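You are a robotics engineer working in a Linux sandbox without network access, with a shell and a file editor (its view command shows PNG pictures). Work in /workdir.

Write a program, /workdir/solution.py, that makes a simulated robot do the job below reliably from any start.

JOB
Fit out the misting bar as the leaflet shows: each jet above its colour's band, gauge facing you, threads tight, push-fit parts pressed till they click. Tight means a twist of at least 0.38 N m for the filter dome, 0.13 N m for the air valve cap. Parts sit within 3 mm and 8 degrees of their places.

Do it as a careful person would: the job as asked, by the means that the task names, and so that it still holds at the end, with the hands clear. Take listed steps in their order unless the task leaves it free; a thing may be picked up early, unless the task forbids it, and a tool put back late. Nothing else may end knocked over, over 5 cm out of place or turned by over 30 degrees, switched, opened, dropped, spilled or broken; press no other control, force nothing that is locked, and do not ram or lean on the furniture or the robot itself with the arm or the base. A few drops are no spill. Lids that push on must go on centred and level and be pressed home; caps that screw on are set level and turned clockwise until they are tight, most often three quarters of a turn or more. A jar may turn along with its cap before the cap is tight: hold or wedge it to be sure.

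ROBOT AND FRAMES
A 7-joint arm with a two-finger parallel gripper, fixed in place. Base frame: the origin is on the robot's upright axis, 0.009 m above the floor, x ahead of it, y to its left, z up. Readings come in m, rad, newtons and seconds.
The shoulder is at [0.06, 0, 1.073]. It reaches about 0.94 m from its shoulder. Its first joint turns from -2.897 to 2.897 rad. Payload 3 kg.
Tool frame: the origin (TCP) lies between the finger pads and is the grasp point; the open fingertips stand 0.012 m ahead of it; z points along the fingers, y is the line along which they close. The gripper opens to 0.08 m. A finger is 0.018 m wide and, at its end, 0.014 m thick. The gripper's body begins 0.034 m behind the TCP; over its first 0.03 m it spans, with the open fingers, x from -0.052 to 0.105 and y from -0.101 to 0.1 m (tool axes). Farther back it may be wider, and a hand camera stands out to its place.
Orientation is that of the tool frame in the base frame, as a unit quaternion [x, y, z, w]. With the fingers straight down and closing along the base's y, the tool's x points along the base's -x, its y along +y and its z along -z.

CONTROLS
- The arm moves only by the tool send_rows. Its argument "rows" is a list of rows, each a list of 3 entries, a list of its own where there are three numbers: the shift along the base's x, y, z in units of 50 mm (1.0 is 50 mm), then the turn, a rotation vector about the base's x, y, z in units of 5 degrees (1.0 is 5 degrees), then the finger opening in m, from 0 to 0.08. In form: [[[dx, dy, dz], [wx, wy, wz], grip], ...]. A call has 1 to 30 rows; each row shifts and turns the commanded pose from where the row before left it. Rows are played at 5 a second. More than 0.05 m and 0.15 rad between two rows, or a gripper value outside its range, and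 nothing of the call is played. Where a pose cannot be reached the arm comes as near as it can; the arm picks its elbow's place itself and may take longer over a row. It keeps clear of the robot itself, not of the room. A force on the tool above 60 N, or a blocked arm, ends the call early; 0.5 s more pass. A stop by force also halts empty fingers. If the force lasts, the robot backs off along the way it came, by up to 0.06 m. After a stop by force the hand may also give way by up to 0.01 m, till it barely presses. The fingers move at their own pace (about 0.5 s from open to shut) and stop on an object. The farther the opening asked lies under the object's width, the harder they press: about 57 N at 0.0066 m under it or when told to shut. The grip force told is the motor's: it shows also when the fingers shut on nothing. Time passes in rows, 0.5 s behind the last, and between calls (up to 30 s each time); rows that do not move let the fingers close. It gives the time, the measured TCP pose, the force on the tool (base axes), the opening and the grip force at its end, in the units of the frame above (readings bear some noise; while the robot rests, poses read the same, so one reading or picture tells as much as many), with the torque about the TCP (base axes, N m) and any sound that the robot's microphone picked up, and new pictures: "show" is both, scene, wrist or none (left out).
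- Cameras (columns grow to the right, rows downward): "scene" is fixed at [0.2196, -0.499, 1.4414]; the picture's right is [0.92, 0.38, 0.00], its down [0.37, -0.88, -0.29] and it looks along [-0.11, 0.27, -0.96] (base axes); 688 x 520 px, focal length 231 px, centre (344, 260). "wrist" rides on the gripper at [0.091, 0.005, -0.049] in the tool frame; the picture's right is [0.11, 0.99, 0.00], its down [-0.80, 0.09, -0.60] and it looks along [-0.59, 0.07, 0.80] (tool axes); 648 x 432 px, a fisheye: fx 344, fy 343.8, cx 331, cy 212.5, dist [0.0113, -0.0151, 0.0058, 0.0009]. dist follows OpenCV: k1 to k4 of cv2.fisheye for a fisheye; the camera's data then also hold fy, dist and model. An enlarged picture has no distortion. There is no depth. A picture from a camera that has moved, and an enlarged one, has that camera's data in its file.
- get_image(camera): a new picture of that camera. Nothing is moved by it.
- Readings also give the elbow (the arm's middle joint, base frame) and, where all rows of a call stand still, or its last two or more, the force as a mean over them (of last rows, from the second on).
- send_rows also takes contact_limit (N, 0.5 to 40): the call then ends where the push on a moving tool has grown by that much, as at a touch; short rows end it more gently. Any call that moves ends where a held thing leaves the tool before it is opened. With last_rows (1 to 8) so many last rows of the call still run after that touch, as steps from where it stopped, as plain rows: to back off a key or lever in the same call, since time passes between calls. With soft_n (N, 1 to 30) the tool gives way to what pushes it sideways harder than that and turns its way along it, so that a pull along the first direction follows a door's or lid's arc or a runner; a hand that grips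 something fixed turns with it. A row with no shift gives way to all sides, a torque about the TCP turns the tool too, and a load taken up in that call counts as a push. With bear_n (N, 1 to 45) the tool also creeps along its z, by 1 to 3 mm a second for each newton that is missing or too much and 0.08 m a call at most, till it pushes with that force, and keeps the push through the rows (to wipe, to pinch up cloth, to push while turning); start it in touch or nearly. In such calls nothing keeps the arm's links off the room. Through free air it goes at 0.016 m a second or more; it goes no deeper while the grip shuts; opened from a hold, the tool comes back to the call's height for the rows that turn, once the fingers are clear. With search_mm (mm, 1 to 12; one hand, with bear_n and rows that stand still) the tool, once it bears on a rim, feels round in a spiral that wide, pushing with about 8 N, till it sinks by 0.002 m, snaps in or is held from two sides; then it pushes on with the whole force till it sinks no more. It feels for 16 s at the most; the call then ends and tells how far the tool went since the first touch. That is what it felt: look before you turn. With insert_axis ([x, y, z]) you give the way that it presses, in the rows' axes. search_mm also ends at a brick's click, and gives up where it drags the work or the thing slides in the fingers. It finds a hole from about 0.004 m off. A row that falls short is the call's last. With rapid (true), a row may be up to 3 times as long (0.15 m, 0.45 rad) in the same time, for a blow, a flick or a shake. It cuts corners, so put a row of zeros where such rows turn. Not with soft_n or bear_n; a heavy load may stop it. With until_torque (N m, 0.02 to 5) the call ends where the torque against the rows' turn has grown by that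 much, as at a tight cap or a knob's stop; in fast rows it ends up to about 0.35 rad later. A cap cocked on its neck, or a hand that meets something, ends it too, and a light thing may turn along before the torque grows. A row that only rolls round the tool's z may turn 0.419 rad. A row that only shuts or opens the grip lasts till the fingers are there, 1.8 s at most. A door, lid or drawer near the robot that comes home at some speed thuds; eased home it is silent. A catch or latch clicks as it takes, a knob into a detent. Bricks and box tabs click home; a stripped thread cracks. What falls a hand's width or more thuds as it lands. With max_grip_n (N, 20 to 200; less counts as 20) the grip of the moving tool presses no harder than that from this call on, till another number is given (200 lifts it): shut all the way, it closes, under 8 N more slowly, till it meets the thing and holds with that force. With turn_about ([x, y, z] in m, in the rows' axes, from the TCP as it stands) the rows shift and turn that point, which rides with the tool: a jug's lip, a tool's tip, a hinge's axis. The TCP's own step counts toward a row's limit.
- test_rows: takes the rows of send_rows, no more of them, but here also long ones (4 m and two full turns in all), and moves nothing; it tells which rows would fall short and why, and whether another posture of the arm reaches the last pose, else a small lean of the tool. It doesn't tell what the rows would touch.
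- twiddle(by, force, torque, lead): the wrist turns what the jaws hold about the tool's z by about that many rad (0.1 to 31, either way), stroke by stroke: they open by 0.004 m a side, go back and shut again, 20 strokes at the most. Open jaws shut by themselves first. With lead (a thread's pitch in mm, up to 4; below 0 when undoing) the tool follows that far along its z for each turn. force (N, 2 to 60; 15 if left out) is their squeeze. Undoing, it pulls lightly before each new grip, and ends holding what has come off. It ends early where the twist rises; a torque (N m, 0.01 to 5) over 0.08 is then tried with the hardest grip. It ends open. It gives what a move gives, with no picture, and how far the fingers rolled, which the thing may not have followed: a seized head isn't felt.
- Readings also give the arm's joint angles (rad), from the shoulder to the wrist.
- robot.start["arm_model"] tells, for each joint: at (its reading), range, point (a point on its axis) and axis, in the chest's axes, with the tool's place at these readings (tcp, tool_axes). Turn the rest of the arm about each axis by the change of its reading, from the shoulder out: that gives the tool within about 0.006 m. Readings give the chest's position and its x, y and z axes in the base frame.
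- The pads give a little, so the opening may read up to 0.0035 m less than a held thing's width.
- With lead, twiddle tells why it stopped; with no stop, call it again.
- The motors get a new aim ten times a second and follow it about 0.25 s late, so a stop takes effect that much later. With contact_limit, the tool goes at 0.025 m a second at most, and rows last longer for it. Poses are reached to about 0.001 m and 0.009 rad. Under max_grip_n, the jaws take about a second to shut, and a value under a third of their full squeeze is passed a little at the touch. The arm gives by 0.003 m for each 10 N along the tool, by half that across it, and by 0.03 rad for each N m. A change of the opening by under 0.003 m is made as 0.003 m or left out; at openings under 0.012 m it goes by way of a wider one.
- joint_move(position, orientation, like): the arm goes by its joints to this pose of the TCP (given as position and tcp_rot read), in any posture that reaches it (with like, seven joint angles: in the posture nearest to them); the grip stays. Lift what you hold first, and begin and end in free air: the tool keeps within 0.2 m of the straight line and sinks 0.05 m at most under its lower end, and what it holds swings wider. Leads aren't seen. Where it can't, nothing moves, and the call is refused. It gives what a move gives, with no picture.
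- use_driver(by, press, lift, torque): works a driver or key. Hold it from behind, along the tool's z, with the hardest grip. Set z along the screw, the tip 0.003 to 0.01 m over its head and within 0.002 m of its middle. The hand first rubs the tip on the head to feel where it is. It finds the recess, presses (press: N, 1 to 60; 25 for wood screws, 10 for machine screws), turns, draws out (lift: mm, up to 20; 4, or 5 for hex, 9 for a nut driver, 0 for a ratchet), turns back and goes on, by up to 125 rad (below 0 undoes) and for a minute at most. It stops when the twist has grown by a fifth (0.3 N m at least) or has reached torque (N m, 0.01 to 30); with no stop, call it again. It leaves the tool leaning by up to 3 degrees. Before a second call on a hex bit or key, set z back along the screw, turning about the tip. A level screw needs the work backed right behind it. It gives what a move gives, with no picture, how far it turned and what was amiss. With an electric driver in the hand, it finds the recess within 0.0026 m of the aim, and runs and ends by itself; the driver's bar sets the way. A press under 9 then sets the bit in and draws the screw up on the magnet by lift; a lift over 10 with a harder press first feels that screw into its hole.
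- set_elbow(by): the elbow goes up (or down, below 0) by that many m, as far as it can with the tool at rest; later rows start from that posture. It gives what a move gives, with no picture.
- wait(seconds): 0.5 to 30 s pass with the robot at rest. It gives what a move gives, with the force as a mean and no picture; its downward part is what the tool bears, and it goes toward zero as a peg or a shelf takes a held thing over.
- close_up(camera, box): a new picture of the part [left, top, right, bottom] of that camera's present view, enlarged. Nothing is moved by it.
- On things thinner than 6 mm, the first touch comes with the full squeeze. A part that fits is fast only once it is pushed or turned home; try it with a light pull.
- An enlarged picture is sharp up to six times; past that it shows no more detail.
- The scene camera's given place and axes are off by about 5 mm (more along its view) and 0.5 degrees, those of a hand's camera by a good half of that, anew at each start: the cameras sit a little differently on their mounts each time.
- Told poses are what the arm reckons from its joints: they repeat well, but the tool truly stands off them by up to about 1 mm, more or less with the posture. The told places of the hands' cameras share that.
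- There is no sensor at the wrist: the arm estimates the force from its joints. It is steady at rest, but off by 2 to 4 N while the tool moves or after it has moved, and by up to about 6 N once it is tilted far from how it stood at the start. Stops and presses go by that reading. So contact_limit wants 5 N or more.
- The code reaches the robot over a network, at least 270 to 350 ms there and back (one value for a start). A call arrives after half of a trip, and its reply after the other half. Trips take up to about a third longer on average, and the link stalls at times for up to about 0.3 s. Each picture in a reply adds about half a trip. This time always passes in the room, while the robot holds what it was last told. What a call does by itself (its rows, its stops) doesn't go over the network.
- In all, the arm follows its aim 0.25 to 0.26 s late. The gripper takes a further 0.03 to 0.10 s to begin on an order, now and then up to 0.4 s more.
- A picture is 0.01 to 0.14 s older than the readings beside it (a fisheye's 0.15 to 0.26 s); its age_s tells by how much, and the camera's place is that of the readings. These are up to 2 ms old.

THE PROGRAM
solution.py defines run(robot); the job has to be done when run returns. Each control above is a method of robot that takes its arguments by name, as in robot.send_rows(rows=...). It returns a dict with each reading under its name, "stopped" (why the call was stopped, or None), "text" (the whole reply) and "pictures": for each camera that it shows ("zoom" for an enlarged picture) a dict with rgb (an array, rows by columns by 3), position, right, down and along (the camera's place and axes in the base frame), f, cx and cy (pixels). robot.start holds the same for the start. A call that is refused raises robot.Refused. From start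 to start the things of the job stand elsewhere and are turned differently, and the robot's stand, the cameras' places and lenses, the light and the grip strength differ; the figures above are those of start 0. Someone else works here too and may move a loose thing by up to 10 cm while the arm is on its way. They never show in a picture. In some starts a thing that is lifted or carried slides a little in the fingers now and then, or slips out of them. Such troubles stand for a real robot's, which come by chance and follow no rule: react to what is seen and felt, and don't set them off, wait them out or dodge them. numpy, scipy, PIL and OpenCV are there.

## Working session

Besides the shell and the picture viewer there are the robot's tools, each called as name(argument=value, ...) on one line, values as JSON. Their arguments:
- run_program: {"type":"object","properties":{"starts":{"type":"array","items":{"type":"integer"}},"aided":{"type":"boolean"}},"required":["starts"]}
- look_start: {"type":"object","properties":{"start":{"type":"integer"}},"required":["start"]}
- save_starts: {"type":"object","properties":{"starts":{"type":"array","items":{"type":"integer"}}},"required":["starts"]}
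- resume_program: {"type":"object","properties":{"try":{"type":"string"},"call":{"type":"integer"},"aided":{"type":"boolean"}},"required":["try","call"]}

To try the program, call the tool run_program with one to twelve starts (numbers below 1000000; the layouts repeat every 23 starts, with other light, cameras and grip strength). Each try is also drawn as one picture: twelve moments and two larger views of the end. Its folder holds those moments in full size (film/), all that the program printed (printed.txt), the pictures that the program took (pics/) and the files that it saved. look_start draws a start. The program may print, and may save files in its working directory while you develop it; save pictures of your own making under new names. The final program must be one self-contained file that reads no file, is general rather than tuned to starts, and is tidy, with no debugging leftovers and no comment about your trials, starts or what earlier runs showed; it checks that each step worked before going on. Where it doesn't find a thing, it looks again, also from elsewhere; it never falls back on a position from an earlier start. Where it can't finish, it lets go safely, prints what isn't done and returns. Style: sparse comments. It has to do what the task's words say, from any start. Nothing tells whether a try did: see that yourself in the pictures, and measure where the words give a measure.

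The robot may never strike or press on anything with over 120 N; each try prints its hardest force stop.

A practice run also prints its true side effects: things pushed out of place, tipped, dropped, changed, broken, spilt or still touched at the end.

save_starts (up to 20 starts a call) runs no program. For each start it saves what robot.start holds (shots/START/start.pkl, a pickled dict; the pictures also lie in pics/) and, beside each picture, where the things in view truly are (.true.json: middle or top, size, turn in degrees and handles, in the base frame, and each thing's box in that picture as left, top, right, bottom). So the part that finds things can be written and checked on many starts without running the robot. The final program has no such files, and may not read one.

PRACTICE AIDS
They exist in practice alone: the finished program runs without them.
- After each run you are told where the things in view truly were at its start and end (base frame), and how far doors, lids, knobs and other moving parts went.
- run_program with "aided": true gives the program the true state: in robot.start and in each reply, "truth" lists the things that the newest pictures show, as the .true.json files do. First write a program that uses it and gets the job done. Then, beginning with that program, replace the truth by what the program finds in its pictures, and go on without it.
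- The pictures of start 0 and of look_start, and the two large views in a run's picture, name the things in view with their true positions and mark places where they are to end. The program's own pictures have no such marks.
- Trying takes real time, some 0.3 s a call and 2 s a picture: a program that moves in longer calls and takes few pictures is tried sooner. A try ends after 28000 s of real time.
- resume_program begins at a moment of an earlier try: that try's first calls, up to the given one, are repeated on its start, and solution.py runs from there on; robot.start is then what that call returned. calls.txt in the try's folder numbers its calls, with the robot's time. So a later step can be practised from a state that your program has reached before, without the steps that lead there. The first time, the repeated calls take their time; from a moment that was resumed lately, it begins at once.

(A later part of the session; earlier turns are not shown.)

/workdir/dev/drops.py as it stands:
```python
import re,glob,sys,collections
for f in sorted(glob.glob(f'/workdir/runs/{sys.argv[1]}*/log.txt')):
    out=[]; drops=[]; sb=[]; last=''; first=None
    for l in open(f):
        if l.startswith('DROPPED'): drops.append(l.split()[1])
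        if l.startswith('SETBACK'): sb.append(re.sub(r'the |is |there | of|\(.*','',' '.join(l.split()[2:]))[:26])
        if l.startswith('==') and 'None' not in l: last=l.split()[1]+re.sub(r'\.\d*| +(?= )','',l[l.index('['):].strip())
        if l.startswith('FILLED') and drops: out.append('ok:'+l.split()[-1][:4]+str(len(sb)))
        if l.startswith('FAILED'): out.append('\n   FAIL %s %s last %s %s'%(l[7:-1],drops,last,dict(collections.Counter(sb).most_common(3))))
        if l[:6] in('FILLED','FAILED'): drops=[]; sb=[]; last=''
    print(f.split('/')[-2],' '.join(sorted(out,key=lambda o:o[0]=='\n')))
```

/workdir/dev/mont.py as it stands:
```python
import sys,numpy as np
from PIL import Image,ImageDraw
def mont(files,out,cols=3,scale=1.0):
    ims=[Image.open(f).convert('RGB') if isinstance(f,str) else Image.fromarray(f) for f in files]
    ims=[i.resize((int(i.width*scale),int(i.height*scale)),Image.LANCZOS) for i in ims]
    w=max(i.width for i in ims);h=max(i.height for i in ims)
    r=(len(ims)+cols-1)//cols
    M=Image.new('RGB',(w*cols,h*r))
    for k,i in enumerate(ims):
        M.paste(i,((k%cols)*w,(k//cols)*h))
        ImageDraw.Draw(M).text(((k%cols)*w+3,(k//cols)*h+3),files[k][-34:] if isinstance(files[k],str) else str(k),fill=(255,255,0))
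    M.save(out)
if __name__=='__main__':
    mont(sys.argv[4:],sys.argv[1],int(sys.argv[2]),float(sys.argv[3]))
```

```bash
cd /workdir && python dev/drops.py 054 2>&1 | head -80; cat dev/ln.sh dev/ev.sh dev/lg.sh
```

```text
054_start138 
   FAIL float ['#84'] last #69[-247 -219 0] tilt 0 az -71 {'float not to be found': 3, 'fingers did not get float': 1, 'float not where it was exp': 1}
054_start139 ok:cart1 ok:cap1 ok:dome4 
   FAIL gauge ['#689'] last #681[-62 0 46] tilt 1 az -61 {'gauge not to be found': 3, 'gauge has slipped out fing': 1, 'gauge not where it was exp': 1}
054_start144 ok:cart8 ok:rise0 ok:rise1 
   FAIL blue jet [] last #623[ 81 -123 8 ] tilt 90 az -118 {}
054_start145 ok:floa1 ok:ring1 ok:cap1 ok:rise1 ok:jet1 
   FAIL red jet [] last #759[276 -62 8] tilt 90 az 162 {'no room to grip red jet': 13}
054_start146 ok:ring2 ok:rise2 
   FAIL orange jet [] last  {'orange jet not to be found': 4}
054_start151 ok:floa3 ok:dome1 
   FAIL gauge ['#289'] last #280[-279 -75 10] tilt 89 az -93 {'gauge not to be found': 3, 'gauge has slipped out fing': 1}
054_start153 ok:cart1 ok:gaug1 ok:rise2 
   FAIL orange jet [] last #657[ 154 -266 8 ] tilt 89 az 37 {'fingers met something on t': 13}
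054_start155 ok:floa1 ok:ring1 ok:cap2 ok:jet1 ok:spre1 ok:spre1
054_start156 ok:floa1 ok:ring1 ok:cap1 ok:gaug1 ok:rise3 ok:jet1 ok:jet1 ok:jet1 ok:jet1 ok:spre1
054_start157 ok:ring1 
   FAIL gauge ['#301'] last #465[-64 49 10] tilt 92 az 103 {'no room to grip gauge': 12, 'gauge has slipped out fing': 1}
054_start158 ok:gaug1 ok:rise2 ok:jet1 ok:spre1 ok:spre1
054_start159 
   FAIL float ['#66'] last #57[ 252 -252 -0] tilt 0 az 149 {'float not to be found': 3, 'float has slipped out fing': 1}
# ln.sh run from to : log lines between calls
awk -v a=$2 -v b=$3 'match($0,/#[0-9]+/){n=substr($0,RSTART+1,RLENGTH-1)+0} n>=a&&n<=b' /workdir/runs/$1/log.txt | sed -E "s/ send [0-9]+//; s/'//g; s/contact_limit: /c/; s/max_grip_n: /g/; s/ t[0-9]+ / /; s/\. / /g; s/\.\]/]/g; s/ +/ /g; s/SETBACK/SB/; s/the //g" | cut -c1-150
# ev.sh run from to : perception events
sh /workdir/dev/ln.sh $1 ${2:-0} ${3:-9999} | grep -E "hold|lowered|sight|seat|==|SB|extra|snap|FAIL|Error" | cut -c1-${4:-125}
# lg.sh run : short event log
grep -E "^==|DROPPED|SETBACK|FAILED|left the|thud|Error" /workdir/runs/$1/log.txt | sed -E 's/ \{[^}]*\}//; s/ +/ /g; s/SETBACK/SB/; s/the //g' | cut -c1-${2:-110}
```

```bash
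cd /workdir; sh dev/ln.sh 054_start144 615 700 | head -70; tail -5 runs/054_start144/printed.txt
```

```text
 mouth#615 [ 0.43 -0.51 -0.4 ] q [-0.44 1 0.91 2.24 -0.92 -0.2 -0.42]
 #616 [188.4 -6.9 123.7] F [ 0 1 -1] w13.6 g55.8 
 extra {stops so far: 1, hardest at 60 N} q [-0.42 1 0.88 2.24 -0.92 -0.25 -0.43]
 #617 {c8} [188.3 -6.4 110.6] F [-0 0 -1] w13.6 g55.9 
 extra {stops so far: 1, hardest at 60 N} q [-0.39 1.02 0.85 2.23 -0.92 -0.27 -0.45]
 lowered#617: calls 1 tool-lowest [-0.1 0.9 0.8] allowed 3.0 lean 54
 #618 [188.1 -7.3 109.9] F [ 0 1 11] w13.6 g56.0 
 extra {stops so far: 1, hardest at 60 N} q [-0.38 1.02 0.84 2.23 -0.92 -0.29 -0.45]
 #619 [188.5 -7.5 109 ] F [-2 -0 21] w13.6 g56.1 snap 
 extra {stops so far: 1, hardest at 60 N} q [-0.38 1.03 0.84 2.23 -0.92 -0.29 -0.45]
 #620 [188.5 -7.3 109.1] F [-2 -0 1] w13.6 g56.1 
 extra {stops so far: 1, hardest at 60 N} q [-0.38 1.02 0.84 2.23 -0.92 -0.3 -0.45]
 #621 {g200} [188.5 -7.3 109 ] F [-2 -0 -2] w23.7 g0.1 
 extra {stops so far: 1, hardest at 60 N} q [-0.38 1.02 0.83 2.23 -0.92 -0.3 -0.45]
 #622 [188.6 -7.2 153.8] F [-1 1 -4] w23.7 g0.0 
 extra {stops so far: 1, hardest at 60 N} q [-0.48 0.96 0.95 2.28 -0.93 -0.22 -0.41]
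 seat#623 riser 0.96 [181 -0.1 41.4] tilt 0.2 az 38 moved [-0.1 -0.1 -0.4]
FILLED riser
== #623 slot 10 blue jet [ 81.9 -123.3 8 ] tilt 90.0 az -118
 #624 [ 75.9 -137.1 52.3] F [1 0 0] w44.6 g0.0 
 extra {stops so far: 1, hardest at 60 N} q [ 1.95 0.86 -0.52 2.31 1.43 -0.39 -3.09]
 sight#625 blue jet 0.99 [ 83.2 -124.1 7.2] tilt 90.0 az -119 moved [ 1.3 -0.8 -0.8]
 #626 [ 75.2 -140.4 40.7] F [ 0 -1 -1] w31.5 g0.0 
 extra {stops so far: 1, hardest at 60 N} q [ 1.96 0.9 -0.51 2.28 1.48 -0.39 -3.12]
 #627 {c9} [ 74.4 -139.2 14.7] F [ 1 0 -1] w31.5 g0.0 
 extra {stops so far: 1, hardest at 60 N} q [ 1.95 0.98 -0.51 2.28 1.34 -0.38 -2.95]
 #628 {g36} [ 74.4 -139.2 14.8] F [ 1 0 -1] w14.5 g35.1 
 extra {stops so far: 1, hardest at 60 N} q [ 1.95 0.97 -0.51 2.28 1.34 -0.38 -2.95]
 #629 {c40} [ 74.6 -139.5 38.8] F [-0 -1 -1] w14.5 g35.6 
 extra {stops so far: 1, hardest at 60 N} q [ 2.05 0.95 -0.6 2.3 1.44 -0.3 -3.03]
 #630 [ 75.7 -139.8 141.7] F [ 2 0 -0] w14.5 g35.2 
 extra {out of reach, approached as far as arm can: row 7 (row 7: joint 6, 7 at its end (1 is at shoulder); short by 0.009 m and 0.017 rad), stops so 
 #631 [ 76.6 -140.2 150.6] F [ 1 -0 -1] w14.5 g35.0 
 extra {out of reach, approached as far as arm can: row 1 (row 1: joint 6, 7 at its end (1 is at shoulder); short by 0.011 m and 0.017 rad), stops so 
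 #632 [ 77.2 -140.9 158.3] F [ 1 -0 0] w14.5 g34.2 
 extra {out of reach, approached as far as arm can: row 1 (row 1: joint 6, 7 at its end (1 is at shoulder); short by 0.01 m and 0.017 rad), stops so f
 #633 [ 78.6 -141.8 165.8] F [ 1 1 -1] w14.5 g35.5 
 extra {out of reach, approached as far as arm can: row 1 (row 1: joint 6, 7 at its end (1 is at shoulder); short by 0.01 m and 0.017 rad), stops so f
 #634 [ 80.1 -141.9 173.2] F [ 2 0 -1] w14.5 g34.4 
 extra {out of reach, approached as far as arm can: row 1 (row 1: joint 6, 7 at its end (1 is at shoulder); short by 0.011 m and 0.017 rad), stops so 
 #635 [ 80.4 -142.8 180.8] F [ 2 2 -1] w14.5 g34.9 
 extra {out of reach, approached as far as arm can: row 1 (row 1: joint 6, 7 at its end (1 is at shoulder); short by 0.01 m and 0.017 rad), stops so f
 #636 [ 81.5 -143 189.5] F [ 2 -1 -2] w14.5 g35.4 
 extra {out of reach, approached as far as arm can: row 1 (row 1: joint 6, 7 at its end (1 is at shoulder); short by 0.012 m and 0.017 rad), stops so 
 #637 [ 82.4 -143.4 196.1] F [ 1 0 -1] w14.5 g35.0 
 extra {out of reach, approached as far as arm can: row 1 (row 1: joint 6, 7 at its end (1 is at shoulder); short by 0.01 m and 0.017 rad), stops so f
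 #638 [ 83.8 -143.9 203.7] F [-1 0 -0] w14.5 g34.9 
 extra {out of reach, approached as far as arm can: row 1 (row 1: joint 6, 7 at its end (1 is at shoulder); short by 0.009 m and 0.017 rad), stops so 
 #639 [ 85 -144.5 211.5] F [-1 -0 -2] w14.5 g35.3 
 extra {out of reach, approached as far as arm can: row 1 (row 1: joint 6, 7 at its end (1 is at shoulder); short by 0.011 m and 0.017 rad), stops so 
 #640 [ 85.8 -145.9 218 ] F [ 0 -0 -2] w14.5 g34.6 
 extra {out of reach, approached as far as arm can: row 1 (row 1: joint 6, 7 at its end (1 is at shoulder); short by 0.01 m and 0.017 rad), stops so f
 #641 [ 86.4 -145.6 223.5] F [-0 1 -2] w14.5 g34.6 
 extra {out of reach, approached as far as arm can: row 1 (row 1: joint 6, 7 at its end (1 is at shoulder); short by 0.008 m and 0.0 rad), stops so fa
 #642 [ 86.8 -146 230.3] F [ 1 -1 -1] w14.5 g35.4 
 extra {out of reach, approached as far as arm can: row 1 (row 1: joint 6, 7 at its end (1 is at shoulder); short by 0.011 m and 0.017 rad), stops so 
 #643 [ 86.8 -146 230.4] F [ 2 -0 -2] w14.5 g35.3 
 extra {stops so far: 1, hardest at 60 N} q [ 2.05 0.34 -0.66 2.43 1.67 -0.58 -3.64]
 #644 [ 85.7 -148.6 238.7] F [1 2 0] w14.5 g34.6 
 extra {out of reach, approached as far as arm can: row 5 (row 5: joint 6, 7 at its end (1 is at shoulder); short by 0.004 m and 0.052 rad), stops so 
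 #645 [ 87.2 -148.7 246.1] F [ 0 0 -1] w14.5 g34.9 
 extra {out of reach, approached as far as arm can: row 1 (row 1: joint 6, 7 at its end (1 is at shoulder); short by 0.011 m and 0.017 rad), stops so 
 #646 [ 87.9 -149.7 252.7] F [ 1 0 -2] w14.5 g34.9 
 extra {out of reach, approached as far as arm can: row 1 (row 1: joint 6, 7 at its end (1 is at shoulder); short by 0.01 m and 0.017 rad), stops so f
 #647 [ 88.7 -150 260.2] F [ 1 -0 -1] w14.5 g35.5 
 extra {out of reach, approached as far as arm can: row 1 (row 1: joint 6, 7 at its end (1 is at shoulder); short by 0.012 m and 0.017 rad), stops so 
 #648 [ 90 -150.2 266.8] F [ 1 -1 0] w14.5 g35.5 
 extra {out of reach, approached as far as arm can: row 1 (row 1: joint 6, 7 at its end (1 is at shoulder); short by 0.011 m and 0.017 rad), stops so 
 #649 [ 89.9 -151.1 273.3] F [ 1 0 -1] w14.5 g34.9 
 extra {out of reach, approached as far as arm can: row 1 (row 1: joint 6, 7 at its end (1 is at shoulder); short by 0.01 m and 0.017 rad), stops so f
FAILED blue jet
```

```bash
cd /workdir && sh dev/lg.sh 054_start153 | tail -22; sh dev/ln.sh 054_start153 640 670 | head -50
```

```text
SB advance fingers met something on their way down
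== #496 slot 11 orange jet [ 154.4 -266.3 8.6] tilt 90.7 az 37
SB advance fingers met something on their way down
== #503 slot 11 orange jet [ 154.8 -266. 8.3] tilt 89.9 az 37
SB advance fingers met something on their way down
== #511 slot 11 orange jet [ 154.3 -266.2 8. ] tilt 90.1 az 37
SB advance fingers met something on their way down
== #534 slot 11 orange jet [ 154.5 -266.1 8.5] tilt 89.8 az 37
SB advance fingers met something on their way down
== #550 slot 11 orange jet [ 154.5 -266.3 8.3] tilt 90.0 az 37
SB advance fingers met something on their way down
== #564 slot 11 orange jet [ 154.3 -266.3 7.9] tilt 90.0 az 37
SB advance fingers met something on their way down
== #593 slot 11 orange jet [ 154.6 -265.9 8.3] tilt 90.0 az 37
SB advance fingers met something on their way down
== #606 slot 11 orange jet [ 154.5 -266. 8.5] tilt 89.8 az 37
SB advance fingers met something on their way down
== #623 slot 11 orange jet [ 154.6 -266.1 7.8] tilt 89.8 az 37
SB advance fingers met something on their way down
== #657 slot 11 orange jet [ 154.6 -266.1 8. ] tilt 89.7 az 37
SB advance fingers met something on their way down
FAILED orange jet
 #640 {c20} [ 166.4 -257.5 60.2] F [-0 -0 -1] w48.0 g0.0 
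 extra {stops so far: 2, hardest at 60 N} q [ 0.11 0.35 0.56 2.54 -0.55 0.35 -3.34]
 #641 [ 387.5 -122.6 290 ] F [ 3 -1 -1] w80.1 g0.1 
 extra {stops so far: 2, hardest at 60 N} q [ 0.26 0.5 0.17 1.42 -0.06 1.63 -0.6 ]
 #642 [435 -93.8 338.7] F [ 1 0 -0] w80.1 g0.1 
 extra {stops so far: 2, hardest at 60 N} q [ 0.32 0.84 0.04 0.73 -0.01 2.06 0.03]
 #644 [162.5 -96.9 338.4] F [ 2 -1 -3] w80.1 g0.1 
 extra {stops so far: 2, hardest at 60 N} q [ 0.62 0.55 0.21 1.23 -0.07 1.87 0.08]
 #646 [ -92 -141.5 343.6] F [ 4 1 -0] w80.1 g0.0 
 extra {stops so far: 2, hardest at 60 N} q [ 0.92 0.58 0.38 1.2 -0.16 1.8 0.13]
 #648 [-292.3 -202.4 344.9] F [ 2 -1 0] w80.1 g0.2 
 extra {stops so far: 2, hardest at 60 N} q [ 1.21 0.7 0.47 1.02 -0.27 1.67 0.14]
 #650 [-241 -86.5 320.7] F [ 1 -3 -2] w80.1 g0.1 
 extra {stops so far: 2, hardest at 60 N} q [ 1.05 0.66 0.43 1.21 -0.28 1.23 0.15]
 #652 [-54.8 -35.4 340.4] F [ 0 0 -1] w80.1 g0.1 
 extra {stops so far: 2, hardest at 60 N} q [ 0.85 0.64 0.34 1.12 -0.19 1.51 0.11]
 #654 [164.6 0.5 345.5] F [ 2 -0 -1] w80.1 g0.1 
 extra {stops so far: 2, hardest at 60 N} q [ 0.63 0.72 0.23 0.95 -0.13 1.69 0.07]
 #656 [386 -25.6 340.4] F [ 1 1 -3] w80.1 g0.1 
 extra {stops so far: 2, hardest at 60 N} q [ 0.36 0.59 0.12 1.18 -0.06 1.48 0.05]
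== #657 slot 11 orange jet [ 154.6 -266.1 8 ] tilt 89.7 az 37
 #658 [ 166.4 -256.9 55.3] F [ 1 -0 -0] w45.1 g0.1 
 extra {stops so far: 2, hardest at 60 N} q [ 2.01 0.67 -0.93 2.67 0.25 -0.06 1.19]
 sight#659 orange jet 0.97 [ 154.7 -266.2 8.8] tilt 91.8 az 37 moved [ 0.1 -0.1 0.8]
 #660 [ 166.5 -255.9 54.7] F [ 3 1 -0] w48.0 g0.1 
 extra {stops so far: 2, hardest at 60 N} q [ 1.17 0.37 -0.34 2.4 -0.04 0.63 -0.5 ]
 sight#661 orange jet 0.98 [ 154.4 -266.1 8.5] tilt 89.8 az 37 moved [-0.3 0.1 -0.3]
 #662 [ 165.3 -257.4 55.9] F [ 2 -1 -0] w45.1 g0.0 
 extra {stops so far: 2, hardest at 60 N} q [ 2.02 0.67 -0.95 2.67 0.19 -0.05 1.24]
 sight#663 orange jet 0.97 [ 154.8 -266.1 8.8] tilt 91.6 az 37 moved [0.4 0 0.3]
 #664 [ 166.7 -256.3 54.3] F [ 1 -0 0] w48.0 g0.1 
 extra {stops so far: 2, hardest at 60 N} q [ 1.14 0.37 -0.31 2.4 -0.05 0.63 -0.49]
 sight#665 orange jet 0.98 [ 154.8 -265.8 8.4] tilt 89.8 az 37 moved [ 0 0.3 -0.4]
 #666 [ 166.6 -256.4 42 ] F [ 0 1 -1] w48.0 g0.0 
 extra {stops so far: 2, hardest at 60 N} q [ 1.13 0.4 -0.3 2.4 -0.04 0.6 -0.49]
 #667 {c9} [ 166.6 -256 30.1] F [ 1 -1 1] w48.0 g0.0 TOUCH 
 extra {stops so far: 2, hardest at 60 N} q [ 1.12 0.44 -0.29 2.39 -0.03 0.58 -0.49]
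SB advance fingers met something on their way down
 #668 [ 166.6 -255.7 30.1] F [1 0 0] w48.0 g0.2 
 extra {stops so far: 2, hardest at 60 N} q [ 1.12 0.44 -0.29 2.39 -0.03 0.58 -0.5 ]
 #669 {g200} [ 166.6 -255.7 30.1] F [1 0 0] w48.0 g0.4 
 extra {stops so far: 2, hardest at 60 N} q [ 1.12 0.44 -0.29 2.39 -0.03 0.58 -0.5 ]
 #670 {c20} [ 166.2 -256.3 62.4] F [ 2 0 -1] w48.0 g0.0 
 extra {stops so far: 2, hardest at 60 N} q [ 1.13 0.35 -0.3 2.4 -0.06 0.65 -0.48]
FAILED orange jet
```

```bash
cd /workdir && cat dev/dbg.py; for r in 144 153; do grep -n "stops so far" runs/054_start$r/log.txt | head -1; done; grep -n "stops so far': '2" runs/054_start153/log.txt | head -1
```

```text
# ---- dev layer
import pickle, time, traceback
np.set_printoptions(precision=2,suppress=True,linewidth=200)
LOG=open('log.txt','w'); NP=[0]; J=[None]; VIEW=[None]
def L(*a): print(*a,file=LOG,flush=True)
def dumpv(v):
    d=dict(v.__dict__); d['cache']={}
    for k in('told','cam','tool'): d[k]=None if d[k] is None else (d[k].p,d[k].R)
    d['rgb']=None
    return d
def loc(p): return (J[0].bench.bar.local(p)*1e3).round(1) if J[0] and J[0].bench else p
def pos(po): return None if po is None else '%s tilt %.1f az %.0f'%(loc(po.p),np.degrees(angle(po.axis,UP)),np.degrees(azimuth(po.axis@J[0].bench.bar.R)))
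def draw(view,items,name):
    im=np.clip(255*(view.rgb/255.)**0.7,0,255).astype(np.uint8).copy()
    for sh,po in items:
        if po is None: continue
        m=Match(view,sh,po,0.001)
        if m.count:
            for (u,v),s in zip(m.uv,m.support()): cv2.circle(im,(int(u*16),int(v*16)),24,(0,255,0) if s>.5 else (255,0,255),-1,cv2.LINE_AA,4)
    cv2.imwrite('d%03d_%s.jpg'%(NP[0],name.replace(' ','_')),im[...,::-1])
KNOWN='time|position|tcp_rot|ft_force|mean force|torque|gripper_width|grip_force|joint angles|elbow|chest position|chest axes|fingers rolled|strokes|stopped|text|pictures|heard'.split('|')
class Spy:
    def __init__(s,r): s.r=r; s.start=r.start; s.Refused=r.Refused
    def __getattr__(s,n):
        def f(**k):
            r=getattr(s.r,n)(**k); NP[0]+=1
            if 'position' in r and n not in('close_up','get_image'):
                R=J[0].bench.bar.R if J[0] and J[0].bench else np.eye(3)
                L('  #%d'%NP[0],n[:4],len(k.get('rows',())),{a:b for a,b in k.items() if a!='rows'} or '','t%.0f'%r['time'],loc(r['position']),'F',(np.array(r['ft_force'])@R).round(0),'w%.1f g%.1f'%(r['gripper_width']*1e3,r['grip_force']),('TOUCH' if 'as was asked' in (r['stopped'] or '') else (r['stopped'] or '').split(';')[0]),r.get('heard',''),r.get('fingers rolled',''))
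                X={a:b for a,b in r.items() if a not in KNOWN and a[:8] not in('joints a','stopped ')}
                if X or n=='set_elbow': L('   extra',X,'q',np.array(r['joint angles']))
            return r
        return f
def wrapm(cls,name,post=None,pre=None):
    old=getattr(cls,name)
    def new(s,*a,**k):
        c=pre(s,*a,**k) if pre else None
        try: r=old(s,*a,**k)
        except Setback as e:
            if not getattr(e,'told',0): L('SETBACK',name,e); e.told=1
            if post and name in('sight','check_hold'): post(s,c,None,*a,**k)
            raise
        if post: post(s,c,r,*a,**k)
        return r
    setattr(cls,name,new)
def keepview(s,c,r,*a): VIEW[0]=r; pickle.dump(dumpv(r),open('v%03d.pkl'%NP[0],'wb'))
wrapm(Arm,'close_up',keepview)
def p_sight(s,c,r,part,slot=None,view=None):
    pose=slot.seat if slot else c
    sc,po=s.bench.score; L(' %s#%d'%('seat' if slot else 'sight',NP[0]),part.name,'%.2f'%sc,pos(po),'moved',None if po is None else loc(po.p)-loc(pose.p)); draw(VIEW[0],[(part.shape,po)],'see_'+part.name)
wrapm(Job,'sight',p_sight,lambda s,part,*a,**k:part.pose)
def p_dial(s,c,r,*a): L(' dial',np.array(s.__dict__.pop('marks',())))
wrapm(Bench,'find_dial',p_dial)
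def p_hold(s,c,r):
    part,c,n=c
    if n==NP[0]: return
    g=UP*HANDLING[part.kind].grip*MM; po=s.arm.tool*s.hold
    L(' hold#%d'%NP[0],part.name,'%.2f'%s.bench.likeness(VIEW[0],part,po,())[0],'d',(s.hold(g)-c(g))*1e3,'rot',np.degrees(rotvec(s.hold.R@c.R.T)),'grip',s.hold(g)*1e3); draw(VIEW[0],[(part.shape,po)],'hold_'+part.name)
wrapm(Job,'check_hold',p_hold,lambda s:(s.held,s.hold,NP[0]))
def p_mouth(s,c,r,slot):
    L(' mouth#%d'%NP[0],r@s.bench.bar.R*1e3,'q',s.arm.joints); draw(VIEW[0],[(slot.host[0],slot.host[1].shifted(r))],'mouth_'+slot.name)
wrapm(Job,'sight_mouth',p_mouth)
wrapm(Job,'lower',lambda s,c,r,low,h:L(' lowered#%d: calls %d tool-lowest'%(NP[0],NP[0]-c),loc(s.arm.tool.p)-loc(low.p),'allowed %.1f'%((h-low.p[2])*1e3),'lean %.0f'%np.degrees(angle(low.axis,-UP))),lambda s,*a:NP[0])
P2=lambda p:p and (p.p,p.R)
def save(s,part,slot):
    B=s.bench; Lf=B.leaflet
    L('== #%d'%NP[0],'slot',s.slots.index(slot),part.name,pos(part.pose))
    pickle.dump(dict(bar=P2(B.bar),sc=B.mm/MM,mount=s.arm.mount,white=B.white,bands=B.bands,parts=[(P2(p.pose),p.fitted,p.hue) for p in B.parts],rack=P2(B.rack),board=P2(B.board),peg=P2(B.sites.get('peg')),leaf=Lf and (P2(Lf[0]),Lf[1]),wood=B.wood,front=B.front,slot=s.slots.index(slot)),open('s%03d.pkl'%NP[0],'wb'))
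wrapm(Job,'advance',None,save)
def p_fill(s,c,r,slot):
    L('FILLED' if r else 'FAILED',slot.name)
    if not r: print('FAILED',slot.name)
wrapm(Job,'fill',p_fill)
wrapm(Job,'__init__',None,lambda s,r:J.__setitem__(0,s))
def restore(d):
    P=lambda p:p and Pose(*p)
    ca,rb=Bench.__dict__['colour_at'],Bench.read_bands; Bench.colour_at=staticmethod(lambda s:d['white']); Bench.read_bands=lambda s,v:d['bands']
    B=Bench(P(d['bar']),d['sc'],[]); Bench.colour_at,Bench.read_bands=ca,rb
    for p,(q,f,h) in zip(B.parts,d['parts']): p.pose,p.fitted,p.hue=P(q),f,h
    B.rack,B.board,B.wood,B.front=P(d['rack']),P(d['board']),d['wood'],d['front']; B.leaflet=d['leaf'] and (P(d['leaf'][0]),d['leaf'][1])
    if d['peg']: B.sites['peg']=P(d['peg'])
    return B
_run=run; STATE=None; ONLY=None; FAULTS=0; RNG=[None]
_go=Arm.go
def go(s,*poses,stride=0.035):
    part=J[0].held
    if FAULTS and part and len(poses)>4 and not hasattr(part,'dropped'):
        RNG[0]=RNG[0] or np.random.default_rng(int(abs(s.rest).sum()*1e6+J[0].bench.white.sum()*100))
        if RNG[0].random()<FAULTS:
            part.dropped=1; W=s.waypoints(poses,stride); i=RNG[0].integers(min(3,len(W)-4),min(len(W)-3,12)); keep=s.opening
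            rows=[]; W=[s.aim]+W[:i+4]
            for k,(a,b) in enumerate(zip(W,W[1:])): rows.append([((b.p-a.p)/.05).tolist(),(np.degrees(rotvec(b.R@a.R.T))/5).tolist(),keep if k<i else min(s.width+.008,.08)])
            if rows[:-20]:
                for k in range(0,len(rows)-20,30): s.robot.send_rows(rows=rows[:-20][k:k+30])
            r=s.note(s.robot.send_rows(rows=rows[-20:])); s.aim=s.tool; s.move(s.aim); s.slipped_at=W[min(i+2,len(W)-1)].p
            L('DROPPED #%d'%NP[0],part.name,loc(s.slipped_at)); j=int(np.argmin([norm(p.p-s.tool.p) for p in poses])); poses=poses[j:]
    return _go(s,*poses,stride=stride)
Arm.go=go
def run(robot):
    robot=Spy(robot)
    try:
        if STATE is None and ONLY is None: return _run(robot)
        job=Job(robot)
        if FAULTS: globals()['print']=lambda *a,**k: __import__('builtins').print(*a,**k) if k or str(a[0])[:6] in('FAILED','Traceb') or len(str(a[0]))>200 else None
        if STATE is None: job.find_bar(); job.survey(); first=0
        else:
            d=pickle.loads(STATE); job.bench=restore(d); job.arm.mount=d['mount']; job.slots=job.bench.slots(); first=d['slot']
        for i in ONLY or range(first,18):
            if not job.fill(job.slots[i]): break
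    except Exception: traceback.print_exc(file=LOG); LOG.flush(); print(traceback.format_exc()[-600:])
572:   extra {'stops so far': '1, the hardest at 60 N'} q [ 0.16  0.73  0.17  2.26 -0.93 -0.36 -3.03]
512:   extra {'stops so far': '1, the hardest at 60 N'} q [ 0.93  0.39 -0.12  2.54  0.21  0.22 -2.32]
514:   extra {'stops so far': '2, the hardest at 60 N'} q [ 0.93  0.39 -0.12  2.54  0.21  0.22 -2.32]
```

```bash
cd /workdir && sed -i "s/strokes|stopped|/strokes|stops so far|stopped|/" dev/dbg.py; F() { sed -E "s/ send [0-9]+//; s/'//g; s/contact_limit: /c/; s/max_grip_n: /g/; s/ t[0-9]+ / /; s/\. / /g; s/\.\]/]/g; s/ +/ /g; s/SETBACK/SB/; s/the //g" | cut -c1-170; }; sed -n 548,582p runs/054_start144/log.txt | F; echo ------; sed -n 496,530p runs/054_start153/log.txt | F
```

```text
 #522 [291.4 -56.2 102.7] F [-0 -0 -0] w55.4 g0.2 
 #523 [270.1 -47.4 69.3] F [-0 -1 -1] w80.0 g0.1 
 #524 [270.1 -47.4 69.3] F [-0 -1 -0] w80.0 g0.0 
 sight#525 riser 0.94 [311.2 -47.2 5.8] tilt 89.7 az -172 moved [ 0.6 -1.5 1.3]
 #526 [270.3 -47.5 101.6] F [-0 0 -3] w80.0 g0.0 
 #527 [286.2 -53.5 66.9] F [-0 -0 -1] w66.0 g0.1 
 #528 set_ 0 {by: 0.3} [285.9 -53.6 67.1] F [-0 -1 -1] w66.0 g0.0 
 extra {out of reach, approached as far as arm can: row 1} q [ 0.19 0.5 0.35 2.31 0.23 0.17 -1.03]
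 sight#529 riser 0.95 [310.3 -44.7 3.4] tilt 87.3 az -170 moved [-0.9 2.5 -2.4]
 #530 [286.4 -53.4 55.4] F [-1 1 -1] w66.0 g0.1 
 #531 {c9} [286.9 -53.7 14.8] F [-1 -1 -1] w66.0 g0.1 
 #532 {g20} [289.5 -54.4 14.5] F [ 5 -4 -0] w29.2 g16.0 
SB advance fingers did not get riser
 #533 [290 -55 14.6] F [ 1 -5 2] w27.6 g16.7 
 #534 {g200} [289.8 -55 14.5] F [-2 1 -2] w37.3 g0.1 
 #535 {c20} [289.1 -54.3 46.6] F [ 0 0 -2] w37.3 g0.1 
== #535 slot 9 riser [310.3 -44.7 3.4] tilt 87.3 az -170
 #536 [289.4 -54.4 100.5] F [-1 -0 -3] w37.3 g0.1 
 #537 [268.4 -46.9 67.9] F [ 1 1 -2] w74.3 g0.1 
 sight#538 riser 0.95 [302 -51.7 5.6] tilt 88.2 az 177 moved [-8.3 -7 2.2]
 #539 [275.2 -54.2 56.8] F [-1 1 -3] w59.1 g0.1 
 #540 {c9} [275.5 -54.7 15.9] F [-1 -1 1] w59.1 g0.0 
 #541 {g20} [276.1 -55.4 20.8] F [ 3 -5 10] w22.3 g16.0 
 #542 {c40} [276.1 -55.1 22.5] F [ 1 -2 0] w19.3 g0.0 stopped in row 3: force on tool passed its limit at 60 N (readings are from after stop) 
 extra {stops so far: 1, hardest at 60 N} q [ 0.16 0.73 0.17 2.26 -0.93 -0.36 -3.03]
SB advance riser does not come up
 #543 [277.1 -54.9 26.8] F [ 1 -3 11] w0.0 g0.0 
 extra {stops so far: 1, hardest at 60 N} q [ 0.17 0.72 0.16 2.26 -0.92 -0.36 -3.04]
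 #544 {c20} [276.5 -55.4 54.2] F [ 0 1 -2] w0.0 g0.1 
 extra {stops so far: 1, hardest at 60 N} q [ 0.06 0.66 0.26 2.29 -1.01 -0.29 -2.97]
 #545 [325.6 -75.3 120.6] F [-1 -0 -2] w0.0 g0.0 
 extra {stops so far: 1, hardest at 60 N} q [-0.37 0.44 0.78 2.33 0.27 0.41 -1.03]
 #546 [359.9 -90.3 37.3] F [-2 -0 -1] w0.0 g0.0 
 extra {stops so far: 1, hardest at 60 N} q [0 0.59 0.32 2.15 0.49 0.63 0.84]
 #547 {c7} [360.7 -91.2 17.4] F [-3 -1 -3] w0.0 g0.1 
------
== #457 slot 11 orange jet [ 153.7 -266.3 8.4] tilt 94.0 az 36
 #458 [ 166.6 -255.8 51 ] F [ 1 -1 1] w44.9 g0.1 
 sight#459 orange jet 0.98 [ 154.7 -266.1 8.6] tilt 90.1 az 37 moved [1 0.2 0.2]
 #460 [ 168.1 -255.8 39 ] F [2 0 0] w33.0 g0.2 
 #461 {c9} [ 167.9 -256.1 28.3] F [ 3 -0 1] w33.0 g0.1 TOUCH 
SB advance fingers met something on their way down
 #462 [ 167.9 -256.1 28.2] F [ 2 -1 1] w33.0 g0.0 
 #463 {g200} [ 168 -256 28.2] F [ 2 -1 0] w33.0 g0.1 
 #464 {c20} [ 168.3 -255.9 60.1] F [ 0 -1 -1] w33.0 g0.0 
== #464 slot 11 orange jet [ 154.7 -266.1 8.6] tilt 90.1 az 37
 #465 [ 167.6 -256.2 51 ] F [-0 -1 -1] w44.9 g0.1 
 sight#466 orange jet 0.96 [ 154.2 -266 8.2] tilt 90.1 az 37 moved [-0.5 0.1 -0.4]
 #467 [ 167.6 -255.9 39.2] F [ 1 -1 -1] w33.0 g0.0 
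 #468 {c9} [ 167.7 -255.9 28.5] F [ 0 1 -1] w33.0 g0.0 TOUCH 
SB advance fingers met something on their way down
 #469 [ 167.6 -255.9 28 ] F [-0 0 0] w33.0 g0.6 stopped in row 2: force on tool passed its limit at 60 N (readings are from after stop) 
 extra {stops so far: 1, hardest at 60 N} q [ 0.93 0.39 -0.12 2.54 0.21 0.22 -2.32]
 #470 {g200} [ 167.7 -256.1 28.6] F [ 1 1 -2] w42.9 g0.1 stopped in row 2: force on tool passed its limit at 60 N (readings are from after stop) 
 extra {stops so far: 2, hardest at 60 N} q [ 0.93 0.39 -0.12 2.54 0.21 0.22 -2.32]
 #471 {c20} [ 167.5 -256.9 60.1] F [ 1 0 -1] w42.9 g0.0 
 extra {stops so far: 2, hardest at 60 N} q [ 0.96 0.29 -0.16 2.57 0.15 0.3 -2.28]
== #471 slot 11 orange jet [ 154.2 -266 8.2] tilt 90.1 az 37
 #472 [ 167.8 -256.3 53.3] F [ 0 1 -2] w46.0 g0.1 
 extra {stops so far: 2, hardest at 60 N} q [ 1.91 0.59 -0.84 2.56 0.95 0.19 0.43]
 #473 [ 167.8 -256.3 53.3] F [-0 1 -2] w46.0 g0.1 
 extra {stops so far: 2, hardest at 60 N} q [ 1.91 0.59 -0.84 2.56 0.95 0.19 0.43]
 #474 set_ 0 {by: 0.3} [ 168.1 -256.3 53.3] F [-1 -0 -1] w46.0 g0.1 
 extra {out of reach, approached as far as arm can: row 1, stops so far: 2, hardest at 60 N} q [ 1.49 0.39 -0.65 2.63 -0.22 0.07 1.32]
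 sight#475 orange jet 0.98 [ 154.4 -266.3 8.6] tilt 90.7 az 37 moved [ 0.2 -0.3 0.4]
 #476 [ 167.7 -256.4 40.7] F [ 1 -0 0] w33.0 g0.1 
 extra {stops so far: 2, hardest at 60 N} q [ 1.46 0.43 -0.61 2.62 -0.21 0.04 1.31]
 #477 {c9} [ 166.9 -256.8 30.1] F [-0 -1 -1] w33.0 g0.1 TOUCH 
 extra {stops so far: 2, hardest at 60 N} q [ 1.43 0.46 -0.58 2.61 -0.2 0.01 1.32]
SB advance fingers met something on their way down
 #478 [ 166.9 -256.5 30 ] F [-0 -1 -1] w33.0 g0.0 
```

```bash
cd /workdir && ls runs/054_start153 | grep -v "^[vs][0-9]" | tail -40 | tr '\n' ' '; ls runs/054_start153/film; cat runs/054_start153/printed.txt | tail -12 | cut -c1-400; sed -n 458,472p runs/054_start153/calls.txt | cut -c1-250
```

```text
d459_see_orange_jet.jpg d466_see_orange_jet.jpg d475_see_orange_jet.jpg d498_see_orange_jet.jpg d506_see_orange_jet.jpg d513_see_orange_jet.jpg d536_see_orange_jet.jpg d539_see_orange_jet.jpg d542_see_orange_jet.jpg d545_see_orange_jet.jpg d553_see_orange_jet.jpg d555_see_orange_jet.jpg d557_see_orange_jet.jpg d559_see_orange_jet.jpg d566_see_orange_jet.jpg d568_see_orange_jet.jpg d570_see_orange_jet.jpg d572_see_orange_jet.jpg d595_see_orange_jet.jpg d597_see_orange_jet.jpg d599_see_orange_jet.jpg d601_see_orange_jet.jpg d608_see_orange_jet.jpg d611_see_orange_jet.jpg d615_see_orange_jet.jpg d618_see_orange_jet.jpg d626_see_orange_jet.jpg d629_see_orange_jet.jpg d632_see_orange_jet.jpg d635_see_orange_jet.jpg d659_see_orange_jet.jpg d661_see_orange_jet.jpg d663_see_orange_jet.jpg d665_see_orange_jet.jpg film film.png log.txt pics printed.txt solution.py 00_0s.png
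01_40s.png
02_103s.png
03_156s.png
04_227s.png
05_334s.png
06_631s.png
07_868s.png
08_1126s.png
09_1320s.png
10_1557s.png
11_1742s.png
FAILED orange jet
458 1198.7 s send_rows
459 1199.0 s close_up
460 1201.7 s send_rows
461 1203.5 s send_rows
462 1204.7 s send_rows
463 1205.9 s send_rows
464 1208.3 s send_rows
465 1216.5 s send_rows
466 1216.8 s close_up
467 1219.7 s send_rows
468 1221.4 s send_rows
469 1223.3 s send_rows
470 1224.8 s send_rows
471 1227.2 s send_rows
472 1235.4 s send_rows
```

View /workdir/runs/054_start153/film.png

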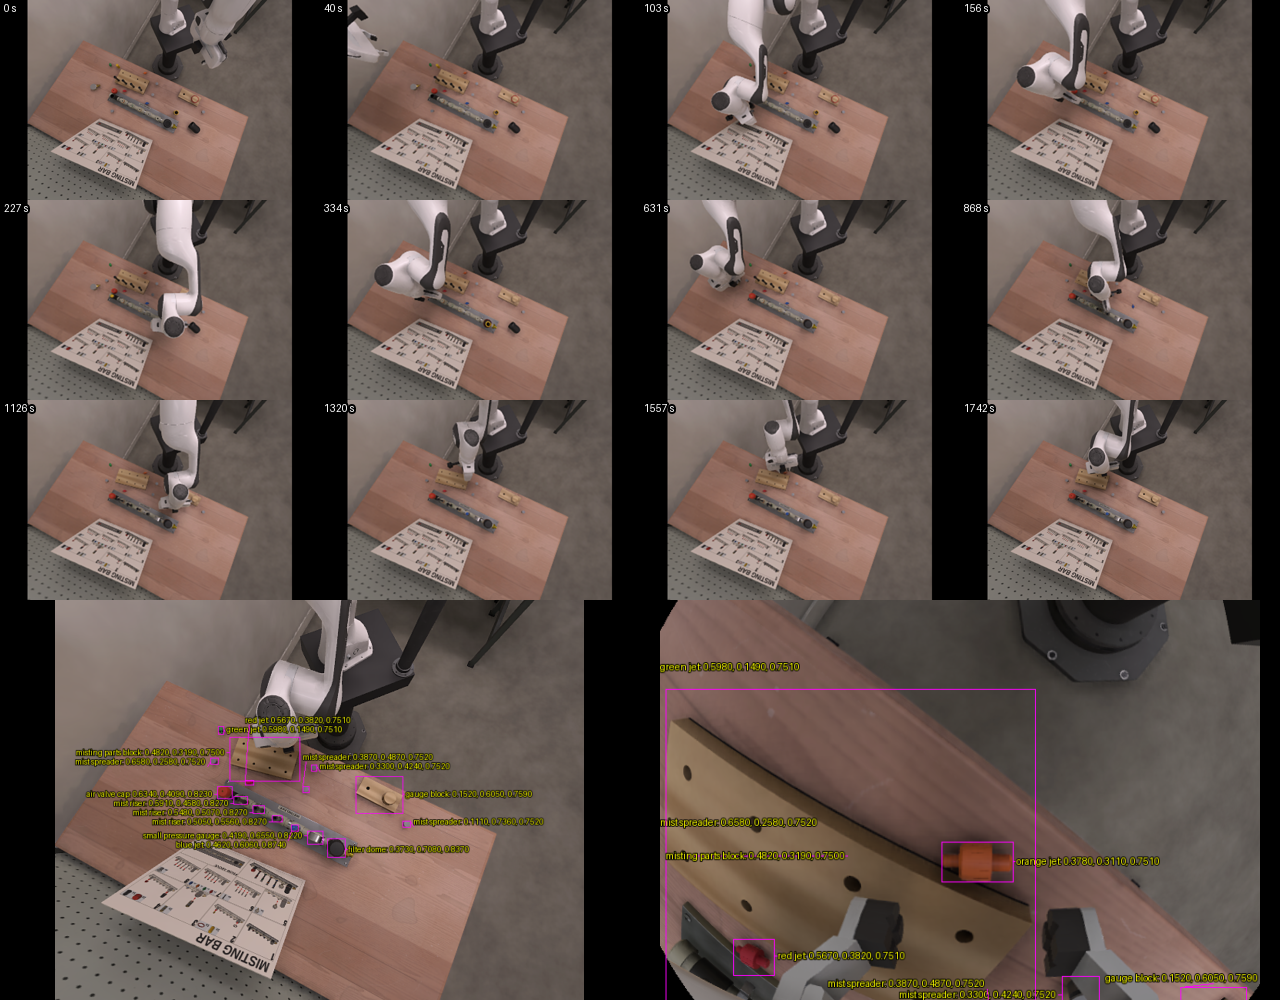

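```bash
cd /workdir && cat src/d_models.py; cat dev/lib.py | head -80
```

```text
# ---------------------------------------------------------------- the hand, the bar and the parts

SEEN_BOXES = 7
PAD_NOTCH, FINGERTIP = np.array([8.8, 0, 3.2]) * MM, np.array([9, 0, 12]) * MM
BENCH_HEIGHT = 0.735
PORT_X, PORT_TOP = np.array([0, 65, 130, 195]), 56
FIXTURES = {"gauge port": (-65, 58), "head": (-135, 70), "valve": (260, 78)}
PLATE = np.array([[-205, -44, 0], [314, 44, 8]])
CLAMPS = [np.array([[x - 5, -19, 0], [x + 5, 19, 18]]) for x in (-90, 32, 163, 226)]
RACK = np.array([[-115, -85, 0], [115, 25, 16]])
BOARD, BOARD_HOLE = np.array([[-40, -35, 0], [110, 35, 16]]), np.array([80, 0, 16])
GAUGE_CENTRE = UP * 44
RING_WALL = 24
ROUGHNESS = {"dome": 1.0 * MM, "cap": 0.7 * MM, "gauge": 0.6 * MM}
HOLDER_LEVEL = {"riser": 5, "ring": 25, "jet": 7}
SEARCH_ORDER = ("dome", "cap", "ring", "cartridge", "float", "gauge", "riser", "jet", "spreader")
COLOURS = ("blue", "orange", "green", "red")
ALONG_X = turn(EY * np.pi / 2)
ALONG_Y = turn(-EX * np.pi / 2)

# Heights in mm: where a part is gripped, how much higher will do, how deep it sits; the grip force in N.
Handling = namedtuple("Handling", "grip leeway depth force fixing")
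HANDLING = {
    "float": Handling(34, 6.5, 26, 25, "loose"),
    "ring": Handling(0.5, 5.5, 11.4, 20, "loose"),
    "cartridge": Handling(52, 6.5, 10, 30, "loose"),
    "cap": Handling(12, 6.5, 10.2, 40, "thread"),
    "dome": Handling(40, 6.5, 8, 200, "thread"),
    "gauge": Handling(44, 6.5, 12, 200, "click"),
    "riser": Handling(71, 7, 11, 200, "click"),
    "jet": Handling(16.5, 7, 9, 36, "click"),
    "spreader": Handling(16.9, 6.5, 8, 40, "click"),
}

PROFILES = {
    "port": [([(0, -11), (10.8, -11), (10.8, -3), (10, -3), (10, -1), (9, 0), (5, 0), (4.15, -0.9), (4.15, -10),
               (0, -10)], [3, 7])],
    "pipe": [([(0, -203), (8, -203), (8, -189), (14.5, -189)]
              + [(r, x + dx) for x in (-65, *PORT_X, 260) for r, dx in ((14, -18), (16, -18), (16, 18), (14, 18))]
              + [(14, 287), (17, 287), (17, 305), (0, 305)], [], Pose(UP * 28 * MM, ALONG_X))],
    "holder": [([(0, 0), (30, 0), (30, 16), (0, 16)], [])],
    "peg": [([(0, -9), (23.5, -9), (23.5, 0), (20.3, 0), (20.3, 5), (19, 6.5), (0, 6.5)], [])],
    "gauge port": [([(0, -12), (11, -12), (11, -1), (10, 0), (6.8, 0), (5.93, -0.9), (5.93, -11), (0, -11)], [5])],
    "head": [([(0, -62), (26.7, -62), (26.7, -11.9), (26.4, -11.6), (21.5, -11.6), (21.5, -0.9), (20.6, 0), (16.3, 0),
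               (15.6, -0.7), (15.6, -10), (0, -10)], [2, 5, 8])],
    "valve": [([(0, -35), (15, -35), (15, -1), (14, 0), (12, 0), (10.9, -1), (10.9, -30), (0, -30)], [5])],
    "float": [([(0, 0), (8, 0), (10, 2), (10, 34), (8, 36), (0, 36)], [])],
    "ring": [([(22.4, 0), (26.4, 0), (26.4, 3.5), (22.4, 3.5)], [])],
    "cartridge": [([(11.5, 0), (14, 0), (15, 1), (15, 5), (14.3, 5), (14.3, 28), (15, 28), (15, 32), (14.3, 32),
                    (14.3, 55), (15, 55), (15, 59), (14, 60), (11.5, 60)], [0, 4, 5, 8, 9, 13])],
    "cap": [([(15.5, 0), (19, 0), (19, 18.7), (15, 24.6), (2.9, 24.6), (2.9, 21.5), (13, 21.5), (15.5, 17)], [0, 4])],
    "dome": [([(22, 0), (26, 0), (26, 13.3), (24.3, 15.5), (23.4, 57), (18.5, 64.3), (0, 64.3), (0, 61), (17, 61),
               (22, 13)], [0])],
    "gauge": [([(0, 0), (4.8, 0), (5.75, 1), (5.75, 12), (8.7, 12), (8.7, 24), (0, 24)], []),
              ([(0, -11), (20.6, -11), (22, -9.6), (22, 9.6), (20.6, 11), (0, 11)], [1, 4], Pose(GAUGE_CENTRE * MM, ALONG_Y))],
    "riser": [([(0, 0), (3.2, 0), (4, 0.8), (4, 11), (7.5, 11), (7.5, 14), (6, 15), (6, 63), (8, 66), (8, 78), (7, 79),
                (4.9, 79), (4.1, 78.2), (4.1, 69), (0, 69)], [12])],
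    "jet": [([(0, 0), (3.2, 0), (4, 0.8), (4, 9), (8.6, 9), (8.6, 21.2), (7.1, 23), (3, 23), (3, 30), (2.2, 31),
              (0, 31)], [])],
    "spreader": [([(3.1, 0), (6.7, 0), (7.4, 0.7), (7.4, 10.3), (5.1, 12.3), (10.5, 16.2), (10.5, 17.8), (0, 17.8),
                   (0, 9), (3.1, 9)], [0, 3, 6])],
}


@lru_cache
def make_shapes(scale):
    return {name: Shape(*[Lathe(*spec, scale=scale) for spec in specs]) for name, specs in PROFILES.items()}


def hand_boxes(opening):
    """The hand as boxes (low corner, high corner) in tool axes; the fingertips come first."""
    w = opening / 2 / MM
    boxes = []
    for x, y0, y1, z0, z1 in ((9, 0, 13.5, -5, 12), (9.5, 5, 20, -15, -5), (10.5, 8, 26, -34, -15)):
        boxes += [((-x, w + y0, z0), (x, w + y1, z1)), ((-x, -w - y1, z0), (x, -w - y0, z1))]
    boxes += [((-19, -101, -55), (19, 101, -35)), ((-26, -104, -104), (26, 104, -55)),
              ((-53, -16, -81), (0, 16, -42)), ((66, -20, -84), (96, 20, -44)), ((96, -20, -84), (108, 20, -55)),
              ((25, -10, -100), (70, 10, -62)), ((-46, -46, -260), (46, 46, -88)),
              ((-56, -56, -160), (0, 0, -105)), ((-68, -68, -160), (-10, -10, -108)),
              ((-82, -82, -160), (-28, -28, -110)), ((-62, -62, -270), (62, 62, -160))]
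    return np.array(boxes) * MM


import pickle,sys,glob,json,time
exec(''.join(open(f).read() for f in sorted(glob.glob('/workdir/src/*.py'))))
from mont import mont
np.set_printoptions(precision=4,suppress=True,linewidth=200)
def draw(view,items,crop=None,others=()):
    im=np.clip(255*(view.rgb/255.)**0.8,0,255).astype(np.uint8).copy(); U=[]
    for sh,po in items:
        m=Match(view,sh,po,0.001,others)
        if not m.count: continue
        for (u,v),s in zip(m.uv,m.support()): cv2.circle(im,(int(u*16),int(v*16)),16,(0,255,0) if s>.5 else (255,0,255),-1,cv2.LINE_AA,4)
        U.append(m.uv)
    if crop and U:
        U=np.concatenate(U); c=(U.min(0)+U.max(0))/2; h=(U.max(0)-U.min(0)).max()/2*1.4+3
        im=cv2.warpAffine(im,np.array([[1,0,h-c[0]],[0,1,h-c[1]]])*crop/2/h,(crop,crop),flags=cv2.INTER_AREA)
    elif crop: im=cv2.resize(im,(crop,crop))
    return im
def truth(s):
    th={}
    for k in range(s%23,32,23):
      for c in ('scene','wrist'):
        for t in json.load(open(f'/workdir/shots/{k}/pics/000_{c}.true.json'))['things']:
            if not any(n==t['name'] and (norm(np.array(c)-t['centre'])<.01 or 'mist' not in n) for n,c in th): th[(t['name'],tuple(t['centre']))]=t
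    return list(th.values())
def undump(d):
    v=View.__new__(View); v.__dict__.update(d); v.cache={}
    for k in('told','cam','tool'): setattr(v,k,None if d[k] is None else Pose(*d[k]))
    return v
def survey(s):
    f=sorted(glob.glob(f'/workdir/runs/*_start{s}/survey.pkl'))[-1]
    D,b,st=pickle.load(open(f,'rb')); V={}
    for n,d in D: V.setdefault(n,[]).append(undump(d))
    return V,Pose(*b),st
def cal(s):
    V,_,st=survey(s); p,R,sc,mount=pickle.load(open('/workdir/dev/cal.pkl','rb'))[s]
    for vs in V.values():
        for v in vs: v.remount(mount)
    return V,Pose(p,R),sc,mount,st
class FakeRobot:
    def __init__(s,st): s.start=st
    def get_image(s,camera): return s.start
def bench(s):
    V,bar,sc,m,st=cal(s); B=Bench(bar,sc,V['cal']); d=pickle.load(open(f'/workdir/dev/bench/bench{s}.pkl','rb')); P=lambda p:p and Pose(*p)
    for p,q in zip(B.parts,d['parts']): p.pose=P(q)
    B.rack,B.board,B.wood,B.front=P(d['rack']),P(d['board']),d['wood'],d['front']; B.leaflet=d['leaf'] and (P(d['leaf'][0]),d['leaf'][1])
    if d['peg']: B.sites['peg']=P(d['peg'])
    A=Arm(FakeRobot(st)); A.mount=m
    return B,A,V
def runview(run,n):
    v=undump(pickle.load(open(f'/workdir/runs/{run}/v{n:03d}.pkl','rb')))
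    vs=sorted(int(f.split('/v')[-1][:-4]) for f in glob.glob(f'/workdir/runs/{run}/v*.pkl')); ps=sorted(glob.glob(f'/workdir/runs/{run}/pics/*_zoom.png'),key=lambda f:int(f.split('/')[-1].split('_')[0]))
    v.rgb=cv2.imread(ps[vs.index(n)])[...,::-1].copy(); return v
RESUMED={}
def runbench(run,n):
    d=pickle.load(open(f'/workdir/runs/{run}/s{n:03d}.pkl','rb')); P=lambda p:p and Pose(*p)
    ca,rb=Bench.__dict__['colour_at'],Bench.read_bands; Bench.colour_at=staticmethod(lambda s:d['white']); Bench.read_bands=lambda s,v:d['bands']
    B=Bench(P(d['bar']),d['sc'],[]); Bench.colour_at,Bench.read_bands=ca,rb
    for p,(q,f,h) in zip(B.parts,d['parts']): p.pose,p.fitted,p.hue=P(q),f,h
    B.rack,B.board,B.wood,B.front=P(d['rack']),P(d['board']),d['wood'],d['front']; B.leaflet=d['leaf'] and (P(d['leaf'][0]),d['leaf'][1])
    if d['peg']: B.sites['peg']=P(d['peg'])
    A=Arm(FakeRobot(survey(int(run.split('start')[1])%23)[2])); A.mount=d['mount']
    return B,A
```

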